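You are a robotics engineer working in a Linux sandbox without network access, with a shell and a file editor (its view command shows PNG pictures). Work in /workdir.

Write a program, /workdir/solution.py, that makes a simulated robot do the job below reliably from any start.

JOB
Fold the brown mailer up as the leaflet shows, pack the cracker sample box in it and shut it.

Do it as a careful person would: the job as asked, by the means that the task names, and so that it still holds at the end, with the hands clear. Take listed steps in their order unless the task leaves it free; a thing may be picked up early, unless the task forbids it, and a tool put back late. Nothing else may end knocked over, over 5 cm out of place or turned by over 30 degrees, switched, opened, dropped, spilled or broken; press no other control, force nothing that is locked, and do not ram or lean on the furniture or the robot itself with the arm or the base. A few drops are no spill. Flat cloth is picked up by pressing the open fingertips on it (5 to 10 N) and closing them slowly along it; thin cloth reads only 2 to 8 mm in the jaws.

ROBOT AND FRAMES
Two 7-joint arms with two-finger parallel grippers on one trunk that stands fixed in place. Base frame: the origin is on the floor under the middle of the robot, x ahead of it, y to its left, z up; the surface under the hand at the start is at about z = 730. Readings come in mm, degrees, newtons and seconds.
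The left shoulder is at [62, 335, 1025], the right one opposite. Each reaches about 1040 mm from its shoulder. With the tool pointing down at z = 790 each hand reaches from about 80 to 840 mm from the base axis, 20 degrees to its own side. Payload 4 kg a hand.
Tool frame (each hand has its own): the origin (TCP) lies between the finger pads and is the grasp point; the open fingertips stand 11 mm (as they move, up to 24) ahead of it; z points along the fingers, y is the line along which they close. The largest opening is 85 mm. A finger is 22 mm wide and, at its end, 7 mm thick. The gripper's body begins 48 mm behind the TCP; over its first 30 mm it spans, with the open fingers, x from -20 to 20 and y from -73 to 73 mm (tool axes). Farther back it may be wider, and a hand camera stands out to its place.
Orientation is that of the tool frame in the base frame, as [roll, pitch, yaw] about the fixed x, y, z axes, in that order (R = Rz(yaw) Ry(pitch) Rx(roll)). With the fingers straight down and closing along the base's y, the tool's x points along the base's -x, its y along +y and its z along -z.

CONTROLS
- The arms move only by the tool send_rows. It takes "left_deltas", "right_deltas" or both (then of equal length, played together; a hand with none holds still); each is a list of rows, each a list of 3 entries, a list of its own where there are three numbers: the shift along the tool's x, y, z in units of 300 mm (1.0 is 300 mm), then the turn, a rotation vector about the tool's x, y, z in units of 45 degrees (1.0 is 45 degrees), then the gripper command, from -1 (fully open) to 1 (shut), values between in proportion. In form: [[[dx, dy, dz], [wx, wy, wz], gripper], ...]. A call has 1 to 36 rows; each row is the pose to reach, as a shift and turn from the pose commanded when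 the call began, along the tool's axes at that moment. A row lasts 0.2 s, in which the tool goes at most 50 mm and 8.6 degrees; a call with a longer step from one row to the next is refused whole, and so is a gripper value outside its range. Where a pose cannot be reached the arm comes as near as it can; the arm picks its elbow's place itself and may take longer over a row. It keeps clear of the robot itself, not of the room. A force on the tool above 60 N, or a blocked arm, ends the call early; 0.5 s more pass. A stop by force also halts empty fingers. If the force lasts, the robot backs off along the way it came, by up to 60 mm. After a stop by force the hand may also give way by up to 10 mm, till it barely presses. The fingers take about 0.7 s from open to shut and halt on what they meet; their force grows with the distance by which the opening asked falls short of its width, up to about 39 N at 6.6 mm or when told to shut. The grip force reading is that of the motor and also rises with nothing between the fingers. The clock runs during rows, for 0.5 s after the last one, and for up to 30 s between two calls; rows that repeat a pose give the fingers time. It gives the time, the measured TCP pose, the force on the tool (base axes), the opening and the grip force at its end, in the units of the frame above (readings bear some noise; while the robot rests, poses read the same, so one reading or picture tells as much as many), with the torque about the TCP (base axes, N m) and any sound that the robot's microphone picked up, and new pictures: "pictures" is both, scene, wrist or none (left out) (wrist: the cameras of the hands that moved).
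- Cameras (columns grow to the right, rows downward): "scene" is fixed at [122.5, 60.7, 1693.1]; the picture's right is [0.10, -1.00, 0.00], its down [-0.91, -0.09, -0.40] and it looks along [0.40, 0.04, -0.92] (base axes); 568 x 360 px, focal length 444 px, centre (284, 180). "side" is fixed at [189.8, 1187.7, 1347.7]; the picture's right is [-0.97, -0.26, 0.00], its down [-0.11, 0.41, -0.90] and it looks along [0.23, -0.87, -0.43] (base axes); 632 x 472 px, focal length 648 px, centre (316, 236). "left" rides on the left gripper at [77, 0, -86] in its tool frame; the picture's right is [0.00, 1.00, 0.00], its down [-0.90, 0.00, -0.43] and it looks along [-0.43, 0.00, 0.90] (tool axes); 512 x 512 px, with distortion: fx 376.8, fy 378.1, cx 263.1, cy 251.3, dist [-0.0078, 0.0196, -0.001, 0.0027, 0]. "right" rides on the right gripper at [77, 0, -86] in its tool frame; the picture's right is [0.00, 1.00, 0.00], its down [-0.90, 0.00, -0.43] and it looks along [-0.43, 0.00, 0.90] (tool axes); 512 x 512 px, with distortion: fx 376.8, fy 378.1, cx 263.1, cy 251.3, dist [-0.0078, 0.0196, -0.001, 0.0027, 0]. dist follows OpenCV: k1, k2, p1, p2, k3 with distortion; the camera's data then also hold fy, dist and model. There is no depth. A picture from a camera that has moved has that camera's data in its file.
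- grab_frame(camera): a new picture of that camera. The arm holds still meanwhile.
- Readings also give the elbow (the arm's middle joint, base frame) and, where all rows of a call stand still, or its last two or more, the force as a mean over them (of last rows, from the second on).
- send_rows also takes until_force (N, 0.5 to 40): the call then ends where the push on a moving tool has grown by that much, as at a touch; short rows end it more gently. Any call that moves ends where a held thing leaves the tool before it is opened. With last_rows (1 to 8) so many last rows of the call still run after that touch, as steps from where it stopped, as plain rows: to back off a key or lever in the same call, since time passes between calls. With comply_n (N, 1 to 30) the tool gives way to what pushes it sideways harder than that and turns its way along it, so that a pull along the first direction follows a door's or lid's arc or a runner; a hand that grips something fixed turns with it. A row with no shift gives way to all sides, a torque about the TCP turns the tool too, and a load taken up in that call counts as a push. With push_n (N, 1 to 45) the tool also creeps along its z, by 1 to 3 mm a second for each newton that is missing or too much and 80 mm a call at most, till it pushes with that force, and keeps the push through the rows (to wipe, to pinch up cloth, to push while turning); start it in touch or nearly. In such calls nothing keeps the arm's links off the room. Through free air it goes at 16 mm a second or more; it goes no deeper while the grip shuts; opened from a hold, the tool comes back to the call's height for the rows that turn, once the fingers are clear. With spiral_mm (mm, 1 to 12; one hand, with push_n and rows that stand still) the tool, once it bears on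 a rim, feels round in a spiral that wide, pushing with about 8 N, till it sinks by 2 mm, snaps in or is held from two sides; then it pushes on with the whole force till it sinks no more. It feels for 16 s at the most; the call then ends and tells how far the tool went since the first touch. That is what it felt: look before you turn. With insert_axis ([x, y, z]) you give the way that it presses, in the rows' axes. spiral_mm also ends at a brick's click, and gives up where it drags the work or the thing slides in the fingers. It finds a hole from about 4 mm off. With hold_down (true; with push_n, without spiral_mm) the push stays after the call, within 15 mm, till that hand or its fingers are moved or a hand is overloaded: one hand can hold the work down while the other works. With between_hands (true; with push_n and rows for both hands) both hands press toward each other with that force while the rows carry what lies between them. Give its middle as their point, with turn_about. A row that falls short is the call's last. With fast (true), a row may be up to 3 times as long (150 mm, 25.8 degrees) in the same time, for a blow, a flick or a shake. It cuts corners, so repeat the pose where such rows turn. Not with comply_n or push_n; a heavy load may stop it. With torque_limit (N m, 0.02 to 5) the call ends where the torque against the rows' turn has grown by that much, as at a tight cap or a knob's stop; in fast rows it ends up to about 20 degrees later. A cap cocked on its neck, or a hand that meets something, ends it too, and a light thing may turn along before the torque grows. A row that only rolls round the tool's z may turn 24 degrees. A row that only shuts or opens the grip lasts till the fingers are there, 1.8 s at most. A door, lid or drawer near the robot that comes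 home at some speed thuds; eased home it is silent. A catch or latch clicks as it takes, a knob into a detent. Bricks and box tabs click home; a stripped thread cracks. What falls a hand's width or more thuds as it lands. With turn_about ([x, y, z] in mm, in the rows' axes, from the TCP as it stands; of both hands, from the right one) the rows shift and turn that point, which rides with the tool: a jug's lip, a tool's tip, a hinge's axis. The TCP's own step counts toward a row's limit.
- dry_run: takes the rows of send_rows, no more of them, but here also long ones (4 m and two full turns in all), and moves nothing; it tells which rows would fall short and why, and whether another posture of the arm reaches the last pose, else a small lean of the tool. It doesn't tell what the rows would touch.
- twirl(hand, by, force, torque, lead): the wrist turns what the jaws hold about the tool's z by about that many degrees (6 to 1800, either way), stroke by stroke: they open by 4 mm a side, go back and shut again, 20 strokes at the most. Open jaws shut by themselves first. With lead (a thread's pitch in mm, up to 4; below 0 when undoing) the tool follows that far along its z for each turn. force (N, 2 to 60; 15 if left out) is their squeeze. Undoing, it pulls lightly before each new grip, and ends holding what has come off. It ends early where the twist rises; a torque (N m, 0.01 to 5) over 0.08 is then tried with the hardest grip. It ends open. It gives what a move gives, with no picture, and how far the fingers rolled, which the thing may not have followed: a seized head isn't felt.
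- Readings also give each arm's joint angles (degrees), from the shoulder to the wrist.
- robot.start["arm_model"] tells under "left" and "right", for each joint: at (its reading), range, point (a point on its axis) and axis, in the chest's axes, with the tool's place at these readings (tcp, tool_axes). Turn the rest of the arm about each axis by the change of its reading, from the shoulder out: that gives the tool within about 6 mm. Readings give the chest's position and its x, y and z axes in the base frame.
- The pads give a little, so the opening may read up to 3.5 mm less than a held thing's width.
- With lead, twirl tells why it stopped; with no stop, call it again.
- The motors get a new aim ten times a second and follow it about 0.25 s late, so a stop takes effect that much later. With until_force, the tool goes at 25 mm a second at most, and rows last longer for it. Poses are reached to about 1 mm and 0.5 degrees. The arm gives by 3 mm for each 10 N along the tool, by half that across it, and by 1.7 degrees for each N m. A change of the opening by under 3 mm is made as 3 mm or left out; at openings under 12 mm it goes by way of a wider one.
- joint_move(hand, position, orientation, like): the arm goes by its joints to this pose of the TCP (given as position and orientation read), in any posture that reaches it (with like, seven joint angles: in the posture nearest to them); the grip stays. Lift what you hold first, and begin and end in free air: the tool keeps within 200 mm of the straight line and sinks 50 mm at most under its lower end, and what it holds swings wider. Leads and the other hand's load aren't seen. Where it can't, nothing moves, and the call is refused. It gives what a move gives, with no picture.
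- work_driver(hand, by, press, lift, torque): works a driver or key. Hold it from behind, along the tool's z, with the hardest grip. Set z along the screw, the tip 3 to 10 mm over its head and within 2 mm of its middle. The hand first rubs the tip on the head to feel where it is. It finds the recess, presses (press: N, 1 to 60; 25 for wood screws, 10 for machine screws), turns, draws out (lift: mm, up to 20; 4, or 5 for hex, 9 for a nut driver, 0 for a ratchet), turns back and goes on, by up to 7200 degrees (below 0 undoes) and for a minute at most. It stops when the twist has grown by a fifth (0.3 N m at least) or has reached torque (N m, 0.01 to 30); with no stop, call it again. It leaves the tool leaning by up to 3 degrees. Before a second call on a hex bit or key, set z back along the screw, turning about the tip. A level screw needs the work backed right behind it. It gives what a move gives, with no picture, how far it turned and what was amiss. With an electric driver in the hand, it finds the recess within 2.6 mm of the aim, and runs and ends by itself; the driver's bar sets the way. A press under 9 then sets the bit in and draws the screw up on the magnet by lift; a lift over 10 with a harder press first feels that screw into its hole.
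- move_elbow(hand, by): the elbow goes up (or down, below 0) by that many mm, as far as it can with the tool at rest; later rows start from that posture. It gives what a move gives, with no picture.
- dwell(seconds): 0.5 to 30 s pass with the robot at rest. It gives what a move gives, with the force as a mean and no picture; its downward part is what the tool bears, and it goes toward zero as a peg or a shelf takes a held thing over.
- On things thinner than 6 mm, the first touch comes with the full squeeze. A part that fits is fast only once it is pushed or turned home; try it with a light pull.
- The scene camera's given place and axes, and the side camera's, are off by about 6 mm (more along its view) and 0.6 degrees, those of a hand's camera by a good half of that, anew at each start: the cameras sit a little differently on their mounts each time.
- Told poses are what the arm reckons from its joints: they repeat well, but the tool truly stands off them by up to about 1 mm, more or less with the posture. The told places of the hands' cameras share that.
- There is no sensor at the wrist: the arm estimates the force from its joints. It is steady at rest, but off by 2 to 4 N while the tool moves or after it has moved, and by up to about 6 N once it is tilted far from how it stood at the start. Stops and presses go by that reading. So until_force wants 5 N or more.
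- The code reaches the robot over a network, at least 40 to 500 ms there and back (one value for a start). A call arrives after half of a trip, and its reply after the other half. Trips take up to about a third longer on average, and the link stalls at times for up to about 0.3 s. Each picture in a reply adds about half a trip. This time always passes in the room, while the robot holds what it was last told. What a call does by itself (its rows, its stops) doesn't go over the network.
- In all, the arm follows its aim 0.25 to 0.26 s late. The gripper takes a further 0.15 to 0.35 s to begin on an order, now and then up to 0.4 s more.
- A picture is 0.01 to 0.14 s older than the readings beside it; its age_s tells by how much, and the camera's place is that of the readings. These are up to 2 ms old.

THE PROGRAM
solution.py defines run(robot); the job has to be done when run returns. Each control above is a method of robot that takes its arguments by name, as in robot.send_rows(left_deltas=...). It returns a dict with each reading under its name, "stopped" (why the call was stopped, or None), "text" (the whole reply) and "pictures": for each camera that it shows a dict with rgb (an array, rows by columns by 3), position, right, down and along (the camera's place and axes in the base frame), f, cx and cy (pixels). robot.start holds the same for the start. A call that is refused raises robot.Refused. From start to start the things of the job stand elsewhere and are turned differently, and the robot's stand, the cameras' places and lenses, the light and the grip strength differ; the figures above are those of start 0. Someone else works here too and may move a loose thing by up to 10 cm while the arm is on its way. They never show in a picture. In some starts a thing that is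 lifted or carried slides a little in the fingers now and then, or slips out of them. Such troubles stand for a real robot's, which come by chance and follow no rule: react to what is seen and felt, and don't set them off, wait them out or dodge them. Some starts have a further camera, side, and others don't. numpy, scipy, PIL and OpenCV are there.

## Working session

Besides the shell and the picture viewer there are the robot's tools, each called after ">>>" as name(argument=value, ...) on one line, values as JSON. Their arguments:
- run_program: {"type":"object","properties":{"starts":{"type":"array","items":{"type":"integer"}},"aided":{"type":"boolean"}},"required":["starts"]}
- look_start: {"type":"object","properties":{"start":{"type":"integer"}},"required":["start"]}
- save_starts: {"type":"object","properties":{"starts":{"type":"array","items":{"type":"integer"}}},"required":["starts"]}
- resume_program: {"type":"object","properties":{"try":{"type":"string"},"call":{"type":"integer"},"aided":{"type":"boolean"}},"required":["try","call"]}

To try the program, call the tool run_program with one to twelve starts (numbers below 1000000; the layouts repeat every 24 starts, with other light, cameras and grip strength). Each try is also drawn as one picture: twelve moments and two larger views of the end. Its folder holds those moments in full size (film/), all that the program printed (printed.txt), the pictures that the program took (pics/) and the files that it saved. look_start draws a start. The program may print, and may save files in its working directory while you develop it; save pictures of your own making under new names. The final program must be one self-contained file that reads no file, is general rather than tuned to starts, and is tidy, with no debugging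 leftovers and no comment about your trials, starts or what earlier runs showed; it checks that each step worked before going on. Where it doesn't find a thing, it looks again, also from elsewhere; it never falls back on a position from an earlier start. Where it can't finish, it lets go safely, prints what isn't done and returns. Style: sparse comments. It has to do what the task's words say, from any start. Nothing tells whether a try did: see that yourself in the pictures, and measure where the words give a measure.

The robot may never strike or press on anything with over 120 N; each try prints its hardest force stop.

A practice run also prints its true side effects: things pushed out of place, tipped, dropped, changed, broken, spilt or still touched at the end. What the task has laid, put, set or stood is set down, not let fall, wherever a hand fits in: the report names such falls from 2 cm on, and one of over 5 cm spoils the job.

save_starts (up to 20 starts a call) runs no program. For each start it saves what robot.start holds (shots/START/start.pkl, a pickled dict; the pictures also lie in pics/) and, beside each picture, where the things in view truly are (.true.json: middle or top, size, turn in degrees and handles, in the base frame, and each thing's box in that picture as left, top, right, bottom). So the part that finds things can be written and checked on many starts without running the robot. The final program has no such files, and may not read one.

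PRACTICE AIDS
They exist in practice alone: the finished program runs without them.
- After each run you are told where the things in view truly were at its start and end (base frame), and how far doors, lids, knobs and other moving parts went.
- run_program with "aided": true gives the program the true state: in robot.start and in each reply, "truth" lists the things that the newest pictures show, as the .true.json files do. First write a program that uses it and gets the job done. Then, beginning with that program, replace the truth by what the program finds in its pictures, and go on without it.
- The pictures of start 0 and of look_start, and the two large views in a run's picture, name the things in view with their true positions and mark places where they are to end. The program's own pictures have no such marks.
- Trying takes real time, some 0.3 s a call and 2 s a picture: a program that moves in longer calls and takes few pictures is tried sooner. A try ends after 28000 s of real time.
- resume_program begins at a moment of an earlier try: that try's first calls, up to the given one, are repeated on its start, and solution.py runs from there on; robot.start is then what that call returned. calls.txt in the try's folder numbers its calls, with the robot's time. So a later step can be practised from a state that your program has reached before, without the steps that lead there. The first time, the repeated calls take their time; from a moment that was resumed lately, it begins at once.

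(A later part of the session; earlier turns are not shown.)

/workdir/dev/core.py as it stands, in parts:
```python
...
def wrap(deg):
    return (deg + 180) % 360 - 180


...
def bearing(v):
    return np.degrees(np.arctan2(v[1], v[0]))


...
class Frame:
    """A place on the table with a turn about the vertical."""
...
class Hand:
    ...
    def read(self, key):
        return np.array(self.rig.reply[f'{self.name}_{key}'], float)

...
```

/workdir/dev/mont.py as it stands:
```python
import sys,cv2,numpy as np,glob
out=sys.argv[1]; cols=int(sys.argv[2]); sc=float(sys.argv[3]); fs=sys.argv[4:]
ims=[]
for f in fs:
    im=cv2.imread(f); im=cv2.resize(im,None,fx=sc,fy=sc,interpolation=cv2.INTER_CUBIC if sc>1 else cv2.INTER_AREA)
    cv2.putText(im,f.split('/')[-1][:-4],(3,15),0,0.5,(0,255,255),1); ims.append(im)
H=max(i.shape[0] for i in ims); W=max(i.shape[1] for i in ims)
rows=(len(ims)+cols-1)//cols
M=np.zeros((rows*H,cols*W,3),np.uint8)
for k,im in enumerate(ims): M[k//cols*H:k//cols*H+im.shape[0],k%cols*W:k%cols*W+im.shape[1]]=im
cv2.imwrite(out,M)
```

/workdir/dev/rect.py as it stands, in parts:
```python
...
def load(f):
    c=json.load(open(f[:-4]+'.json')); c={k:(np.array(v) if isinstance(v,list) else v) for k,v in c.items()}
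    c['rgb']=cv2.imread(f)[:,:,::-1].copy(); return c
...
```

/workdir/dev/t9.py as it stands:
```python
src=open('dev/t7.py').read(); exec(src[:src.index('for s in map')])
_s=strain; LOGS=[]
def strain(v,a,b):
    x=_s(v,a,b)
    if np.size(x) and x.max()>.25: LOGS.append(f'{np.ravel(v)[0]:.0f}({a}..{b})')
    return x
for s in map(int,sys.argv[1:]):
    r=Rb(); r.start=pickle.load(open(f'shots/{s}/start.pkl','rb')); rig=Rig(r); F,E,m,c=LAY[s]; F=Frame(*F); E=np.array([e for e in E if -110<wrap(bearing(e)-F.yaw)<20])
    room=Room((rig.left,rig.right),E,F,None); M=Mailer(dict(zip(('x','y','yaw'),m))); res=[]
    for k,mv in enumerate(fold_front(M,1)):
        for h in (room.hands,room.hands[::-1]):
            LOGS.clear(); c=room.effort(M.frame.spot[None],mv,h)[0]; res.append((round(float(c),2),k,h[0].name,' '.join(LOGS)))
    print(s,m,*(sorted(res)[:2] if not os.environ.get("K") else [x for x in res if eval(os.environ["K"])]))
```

```bash
cd /workdir; python3 -c "
import pickle,numpy as np
np.set_printoptions(precision=0,suppress=True)
L=pickle.load(open('dev/layouts.pkl','rb'))
for s,(F,E,m,c) in L.items(): print(s,'leaf',F,'mailer',m,'cr',c)
"; time python3 dev/t9.py 6 10 11 17 9
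```

```text
0 leaf [ 810.  -52. -104.] mailer [466.0, 148.0, 38.0] cr [438.0, -148.0, 147.0]
1 leaf [ 960.   76. -132.] mailer [609.0, 257.0, -125.0] cr [427.0, -13.0, -50.0]
2 leaf [970. 204. -79.] mailer [551.0, 104.0, -44.0] cr [546.0, -108.0, -24.0]
3 leaf [ 826. -102. -123.] mailer [573.0, 223.0, 6.0] cr [415.0, 1.0, -88.0]
4 leaf [ 904.  -26. -130.] mailer [621.0, 185.0, 103.0] cr [360.0, -91.0, -33.0]
5 leaf [ 682. -450. -154.] mailer [601.0, -102.0, -83.0] cr [317.0, -142.0, -154.0]
6 leaf [800.  90. -94.] mailer [328.0, 171.0, -97.0] cr [387.0, -169.0, 165.0]
7 leaf [ 748. -404. -149.] mailer [592.0, 5.0, -68.0] cr [527.0, -300.0, 114.0]
8 leaf [ 768. -464. -149.] mailer [540.0, -65.0, -136.0] cr [457.0, -320.0, -17.0]
9 leaf [ 738. -434. -152.] mailer [625.0, -137.0, -56.0] cr [498.0, -302.0, 136.0]
10 leaf [ 870.  -84. -124.] mailer [485.0, 226.0, -124.0] cr [457.0, -42.0, 147.0]
11 leaf [ 920.   10. -127.] mailer [604.0, 284.0, -70.0] cr [431.0, 45.0, 157.0]
12 leaf [ 970. -116. -130.] mailer [626.0, 218.0, -154.0] cr [539.0, -47.0, -171.0]
13 leaf [ 698. -484. -147.] mailer [623.0, -104.0, -47.0] cr [462.0, -280.0, 89.0]
14 leaf [ 894.  -68. -121.] mailer [611.0, 295.0, -131.0] cr [519.0, -44.0, 177.0]
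15 leaf [ 828. -194. -138.] mailer [547.0, 81.0, -85.0] cr [507.0, -204.0, -116.0]
16 leaf [944.  62. -77.] mailer [543.0, 148.0, -44.0] cr [643.0, -156.0, -42.0]
17 leaf [ 818.  170. -100.] mailer [370.0, 137.0, -132.0] cr [349.0, -134.0, 156.0]
18 leaf [ 814. -256. -128.] mailer [573.0, 89.0, -156.0] cr [411.0, -115.0, -116.0]
19 leaf [ 852. -122. -135.] mailer [582.0, 226.0, -148.0] cr [448.0, -77.0, -21.0]
20 leaf [ 796. -446. -150.] mailer [634.0, -165.0, -66.0] cr [387.0, -286.0, -164.0]
21 leaf [ 884. -268. -127.] mailer [619.0, 154.0, -115.0] cr [584.0, -157.0, 109.0]
22 leaf [ 904. -166. -130.] mailer [586.0, 89.0, -131.0] cr [509.0, -197.0, -123.0]
23 leaf [ 942.  -86. -127.] mailer [574.0, 232.0, -123.0] cr [613.0, -67.0, -31.0]
6 [328.0, 171.0, -97.0] (2.07, 12, 'right', '30(280..80)') (2.73, 14, 'right', '172(115..180) 30(280..80)')
10 [485.0, 226.0, -124.0] (2.39, 20, 'right', '745(630..725) 129(280..80)') (2.39, 21, 'right', '745(630..725) 129(280..80)')
11 [604.0, 284.0, -70.0] (1.63, 9, 'right', '742(630..725)') (1.63, 11, 'right', '742(630..725)')
17 [370.0, 137.0, -132.0] (1.5, 20, 'right', '156(260..130) 85(280..80)') (1.52, 21, 'right', '156(260..130) 85(280..80)')
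9 [625.0, -137.0, -56.0] (0.01, 11, 'right', '') (0.01, 23, 'right', '')
real	0m1.141s
user	0m1.003s
sys	0m0.169s
```

```bash
cd /workdir; for f in 1 2 3 4 5; do echo "== e$f"; cut -c1-220 dev/e$f.py | head -22; done | head -120
```

```text
== e1
def cam_pose(eye,target,up):
    al=unit(np.array(target,float)-eye); 
    C=frame(al,up)
    R=C@rot([0,1,0],25.5)
    return np.array(eye,float)-R@np.array([77,0,-86.]),R
def run(robot):
    b=Bot(robot)
    print(robot.start.get('truth'))
    n=np.array([np.cos(np.radians(154)),np.sin(np.radians(154)),0]); t=np.array([n[1],-n[0],0])
    c=np.array([805,-49,863.]); nn=unit(n*0.85+np.array([0,0,.55]))
    for off,dz,d in ((0,10,420),(-130,50,240),(0,50,240),(130,50,240),(130,-40,240),(0,-40,240),(-130,-40,240)):
        tg=c+t*off+np.array([0,0,dz])-n*dz*0.6
        p,R=cam_pose(tg+nn*d,tg,[0,0,1])
        if off==0 and d==420:
            b.go('left',([400,450,1100],None))
            r=robot.joint_move(hand='right',position=p.tolist(),orientation=Rot.from_matrix(R).as_euler('xyz',degrees=True).tolist()); b.last=r; b.cmd['right']=b.pose('right')
        r=b.go('right',(p,R),pictures='wrist'); print(r['text'])
    b.go('right',([400,-300,1100],None))
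    for x,y in ((470,150),(380,280),(560,220),(380,70),(520,80)):
        R=frame([0,0,-1],[-1,0,0])@rot([0,1,0],25.5)
        p=np.array([x,y,1050.])-R@np.array([77,0,-86.])
        r=b.go('left',(p,R),pictures='wrist')
== e2
def short(b,M,tag,h,off,keys):
    p,R=b.pose(h); t=things(b.last)
    print(tag,np.round(M.inv(p+R@off),1),'F',np.round(M.R.T@b.force(h),1),[ (v,t[k]['now']) for k,v in SHORT.items() if v in keys and k in t],t.get('brown mailer',{}).get('centre'))
def run(robot):
    b=Bot(robot); m=things(robot.start)['brown mailer']; M=Mail(*m['centre'][:2],m['yaw'])
    zl=tilt(0,35); V=[0,0,-1]; X=[0,-1,0]
    b.go('right',(*M.tip([260,0,150],V,X),0))
    b.go('left',(*M.tip([0,0,100],zl,X),0),(*M.tip([0,0,20],zl,X),0))
    b.go('left',M.tip([0,0,-5],zl,X),(None,None),(None,None),step=3); show(b,M,'hold','left')
    first=True
    for name,th,xdir,g in (('pad5',5,X,85),('pad15',15,X,85),('pad30',30,X,85),('side0',0,[1,0,0],0),('side4',4,[1,0,0],0),('back12',12,X,0)):
        R=frame(M.D(tilt(180,th)),M.D(xdir))
        if g:
            s=np.sign(R[:,1]@M.D(1,0,0)); off=np.array([0,s*42.5,11.])
        elif xdir is X: off=np.array([0,-np.sign(R[:,1]@M.D(1,0,0))*5,24.])
        else: off=np.array([-11,0,24.])
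        at=lambda x,z:(M.P(x,0,z)-R@off,R,g)
        b.go('right',at(235,40)); b.go('right',at(225,10),pictures='both' if first else None); first=False
        b.go('right',at(217,-8),step=2,until_force=6); short(b,M,name+' touch','right',off,())
        p,Rm=b.pose('right'); z0=M.inv(p+Rm@off)[2]
        for x in (211,209,207,205):
            b.go('right',at(x,z0-0.7),(None,None),step=3); short(b,M,f'  x {x}','right',off,('ro','rt','ri'))
== e3
def run(robot):
    b=Bot(robot); m=things(robot.start)['brown mailer']; M=Mail(*m['centre'][:2],m['yaw'])
    zl=tilt(-25,35); X=[0,1,0]
    R=frame(M.D(tilt(90,3)),M.D(1,0,0)); s=np.sign(R[:,1]@M.D(0,-1,0)); off=np.array([0,s*42.5,11.])
    at=lambda y,z:(M.P(45,y,z)-R@off,R,85)
    fly(b,'right',*at(-130,50))
    fly(b,'left',*M.tip([20,25,30],zl,X),0)
    H=M.tip([20,25,4.5],zl,X)
    b.go('left',H,loaded(b,'left',H,[0,0,-38]),(None,None),step=8); show(b,M,'hold','left')
    b.go('right',at(-122,6),at(-117,-1),pictures='wrist'); short(b,M,'touch','right',off,())
    def arc(a,N=0,D=0):
        r=53 if a<35 else max(40,53-(a-35)*.5); t=np.radians(a)
        return loaded(b,'right',at(-61.4-r*np.cos(t),r*np.sin(t)),M.D(0,np.cos(t),-np.sin(t))*N-[0,0,D])
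    for N in (10,20):
        b.go('right',arc(0,N,8),step=3); short(b,M,f'  N {N}','right',off,('F',))
    for a in (8,12,16,20,25,30):
        b.go('right',arc(a,22),step=4); short(b,M,f'  a {a}','right',off,('F',))
    show(b,M,'hold','left')
    if things(b.last)['brown mailer front wall']['now']<10: return
    lo=35
    for hi in (70,90,110,130):
        b.go('right',*[arc(a,max(0,(60-a)*.6) if hi==70 else 0) for a in np.linspace(lo,hi,6)]); short(b,M,f'fold {hi}','right',off,('F',))
== e4
def run(robot):
    b=Bot(robot); M=Mail(520,0,-90,850.); V=[0,0,-1]
    def both(L,R,**k): return b.play({'left':b.path('left',[L],**k),'right':b.path('right',[R],**k)})
    for name,tl,tr,xl,xr,gl,gr in (('vert',0,0,[0,-1,0],[0,-1,0],0,0),('vert open',0,0,[0,-1,0],[0,-1,0],85,85),('t15',15,15,[0,-1,0],[0,-1,0],0,0),('t30',30,30,[0,-1,0],[0,-1,0],0,0),
          ('back vert',0,0,[-1,0,0],[1,0,0],0,0),('back t10',10,10,[-1,0,0],[1,0,0],0,0),('back t20',20,20,[-1,0,0],[1,0,0],0,0),('back t30',30,30,[-1,0,0],[1,0,0],0,0)):
        L=lambda d:(*M.tip([-d,0,0],tilt(0,tl),xl),gl); R=lambda d:(*M.tip([d,0,0],tilt(180,tr),xr),gr)
        both(L(150),R(150))
        if name=='vert':
            r=robot.dry_run(left_deltas=b.rows('left',b.path('left',[L(10)],step=10)),right_deltas=b.rows('right',b.path('right',[R(10)],step=10))); print({k:v for k,v in r.items() if k!='truth'})
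        both(L(12),R(12),step=10)
        short(b,M,name,'left',[0,0,24],()); short(b,M,name,'right',[0,0,24],())
        if name=='vert': print(b.last['text'])
        b.cmd={h:b.pose(h) for h in b.cmd}
        if name in('vert open','back vert'):
            robot.grab_frame(camera='side'); robot.grab_frame(camera='scene')
        both(L(150),R(150))
== e5
def crease(b,M,robot):
    zr=tilt(190,25); X=[0,1,0]
    fly(b,'right',*M.tip([0,-20,40],zr,X),0)
    b.go('right',M.tip([0,-20,10],zr,X),M.tip([0,-20,-9],zr,X),step=6); show(b,M,'hold','right')
    R=frame(M.D(tilt(60,50)),M.D(0,0,1)); off=np.array([0,0,24.])
    at=lambda y,z:(M.P(-80,y,z)-R@off,R,0)
    fly(b,'left',*at(-150,60))
    b.go('left',at(-140,-30),at(-102,-35),pictures='wrist'); short(b,M,'under','left',off,('F',))
    def arc(a):
        r=35; t=np.radians(a); d=max(9,30-a*.6)
        return at(-61.4-r*np.cos(t)-d*np.sin(t),r*np.sin(t)-d*np.cos(t))
    for hi in (20,45,70,90,110,130):
        lo=max(0,hi-80)
        b.go('left',*[arc(a) for a in np.linspace(lo,hi,6)]); short(b,M,f'fold {hi}','left',off,('F','lfe'))
        b.go('left',*[arc(a) for a in np.linspace(hi,lo,4)]); short(b,M,f'   back','left',off,('F','lfe'))
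    for i in range(2):
        b.last=robot.dwell(seconds=4); short(b,M,f'   wait','right',off,('F',))
def quick(b,M,robot):
    zl=tilt(-20,30); X=[0,1,0]
    R=frame(M.D(tilt(90,6)),M.D(1,0,0)); s=np.sign(R[:,1]@M.D(0,-1,0)); off=np.array([0,s*25,20.])
    at=lambda y,z:(M.P(30,y,z)-R@off,R,50)
    fly(b,'right',*at(-130,50))
```

```bash
cd /workdir; grep -n "cracker" -A12 runs/042_start2/solution.py | cut -c1-240 | head -50; tail -12 runs/042_start2/printed.txt | cut -c1-200; ls runs/045_start5/pics | head -20; cat runs/045_start5/pics/00[1-3]_left.json | head -c 900; df -h /workdir | tail -1
```

```text
301:    c=things(rig.reply).get('cracker sample box'); print(c)
302-    L.go(M.touch([5,0,6],RH,30,(11,0)),*[M.touch([5,0,6],RH,30,(11,0))]*3,M.touch([5,0,90],RH,30,(11,0)),M.touch([-250,-30,200],RH,30,(11,0)),step=25)
303-    C=Frame(546,-108,-24); R=attitude(0)
304:    Rr.fly(C.touch([0,0,50],R,85),150); Rr.go(C.touch([0,0,12],R,85)); Rr.go(Rr.aim._replace(gap=50)); print('cracker',Rr.pose.gap,Rr.read('gripper_force'),Rr.read('contact_force'))
305-    M=true_frame(rig); Rr.fly(M.touch([0,0,80],R,50),100); print(Rr.read('contact_force')); Rr.go(M.touch([0,0,8],R,50),step=15); show('set',Rr,M,'F B'); Rr.go(Rr.aim._replace(gap=60)); show('open',Rr,M,'F B'); Rr.go(M.touch([0,0,120],R
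306-    G=Frame(450,205,-75); drag(Rr,true_frame(rig),G,0); M=true_frame(rig); Rr.fly(M.touch([200,50,230],attitude(180,25,0),60),200)
307-    P=grip_front(L,M,-1); wing(rig,Rr,true_frame(rig),1,150); L.go(P(34,30)); L.go(P(90,30)); L.fly(M.touch([-200,50,230],attitude(0,25,180),60),200)
308-    M=true_frame(rig); P=grip_front(Rr,M,1); wing(rig,L,true_frame(rig),-1,155); tuck(rig,L,true_frame(rig),-1,100)
309-
310-SAVED='gASV0wEAAAAAAACMFm51bXB5Ll9jb3JlLm11bHRpYXJyYXmUjAxfcmVjb25zdHJ1Y3SUk5SMBW51bXB5lIwHbmRhcnJheZSTlEsAhZRDAWKUh5RSlChLAUsDhZRoA4wFZHR5cGWUk5SMAmY4lImIh5RSlChLA4wBPJROTk5K/////0r/////SwB0lGKJQxj6ChJl/29+QJ/p//mG6mhACwsx2R8Kh0CUdJRia
   >> stopped in row 1 (right hand): the held thing left the tool; the commanded pose is now the measured one
F grip 34.0
494s pinch 2.8 [-119  109  125] F [ 1  1 -3] B=90 L=-33 T=-1 lw=-1 rw=0 [0 0 1] -72.0 0
499s 100 [-82  82 143] F [1 0 2] B=90 L=-34 T=-1 lw=100 [0 0 1] -71.0 0
502s 140 [-63  91 136] F [ 0 -3  6] B=90 L=-34 T=-1 lw=140 rw=0 [ 1 -1  1] -71.0 0
509s 155 [-59  98 133] F [-2 -2  7] B=89 L=-36 T=-18 lw=153 rw=0 [ 1 -3  2] -70.0 0
[ 53.3  73.1  75.   64.4 -26.2  96.5 -60.1]
515s rest [-87  67 190] F [0 0 0] B=90 L=-36 T=-7 lw=89 rw=0 [ 0 -1  1] -71.0 0
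522s pinch 3.2 [-40 150 174] F [ 1  0 -2] B=90 L=-36 T=-0 lw=89 rw=0 [0 0 1] -71.0 0
533s 100 [-41 108 166] F [-2  5 -2] B=90 L=-34 T=99 lw=89 rw=0 [-2  4  1] -72.0 0
[-65.   74.6 -59.  144.2  25.3 -43.8 132.4]
539s rest [-40 102 222] F [ 0  2 -5] B=91 L=-36 T=56 lw=89 rw=0 [-2  3  1] -71.0 0
000_left.json
000_left.png
000_right.json
000_right.png
000_scene.json
000_scene.png
000_side.json
000_side.png
004_left.json
004_left.png
004_right.json
004_right.png
004_scene.json
004_scene.png
006_left.json
006_left.png
006_right.json
006_right.png
006_scene.json
006_scene.png
/dev/vda        252G  1.8G   80G   3% /cat: 'runs/045_start5/pics/00[1-3]_left.json': No such file or directory
```

```bash
cd /workdir; python3 -c "
import pickle,numpy as np
exec(open('dev/core.py').read())
L=pickle.load(open('dev/layouts.pkl','rb'))
for s,(F,E,m,c) in L.items():
    F=Frame(*F); print(s,[(round(wrap(bearing(e)-F.yaw)),round(e[3]-e[:3]@F.o)) for e in E])
"; python3 dev/mont.py v/a.png 3 0.7 $(ls runs/045_start5/pics/*.png | tail -3)
```

```text
0 [(-178, 333), (-88, 562), (2, 251)]
1 [(-86, 588), (4, 449)]
2 [(-86, 590), (4, 300)]
3 [(-92, 858), (-2, 262)]
4 [(-177, 431), (-87, 569), (3, 441), (93, 127)]
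5 [(-82, 534), (8, 232)]
6 [(-89, 579), (1, 359)]
7 [(-87, 578), (3, 300)]
8 [(179, 547), (-91, 580), (-1, 357)]
9 [(-88, 578), (2, 261)]
10 [(-89, 580), (1, 293), (91, -492)]
11 [(-93, 578), (-3, 393)]
12 [(-88, 605), (2, 380)]
13 [(-93, 599), (-3, 258)]
14 [(-99, 578), (-9, 327)]
15 [(-85, 521), (5, 334)]
16 [(-89, 592), (1, 267)]
17 [(-176, 305), (-86, 586), (4, 423)]
18 [(-93, 592), (-3, 249)]
19 [(-172, 132), (-82, 537), (8, 292), (98, 159)]
20 [(-90, 581), (0, 343)]
21 [(-94, 613), (-4, 271)]
22 [(-179, 591), (-89, 568), (1, 361)]
23 [(-93, 598), (-3, 352)]
```

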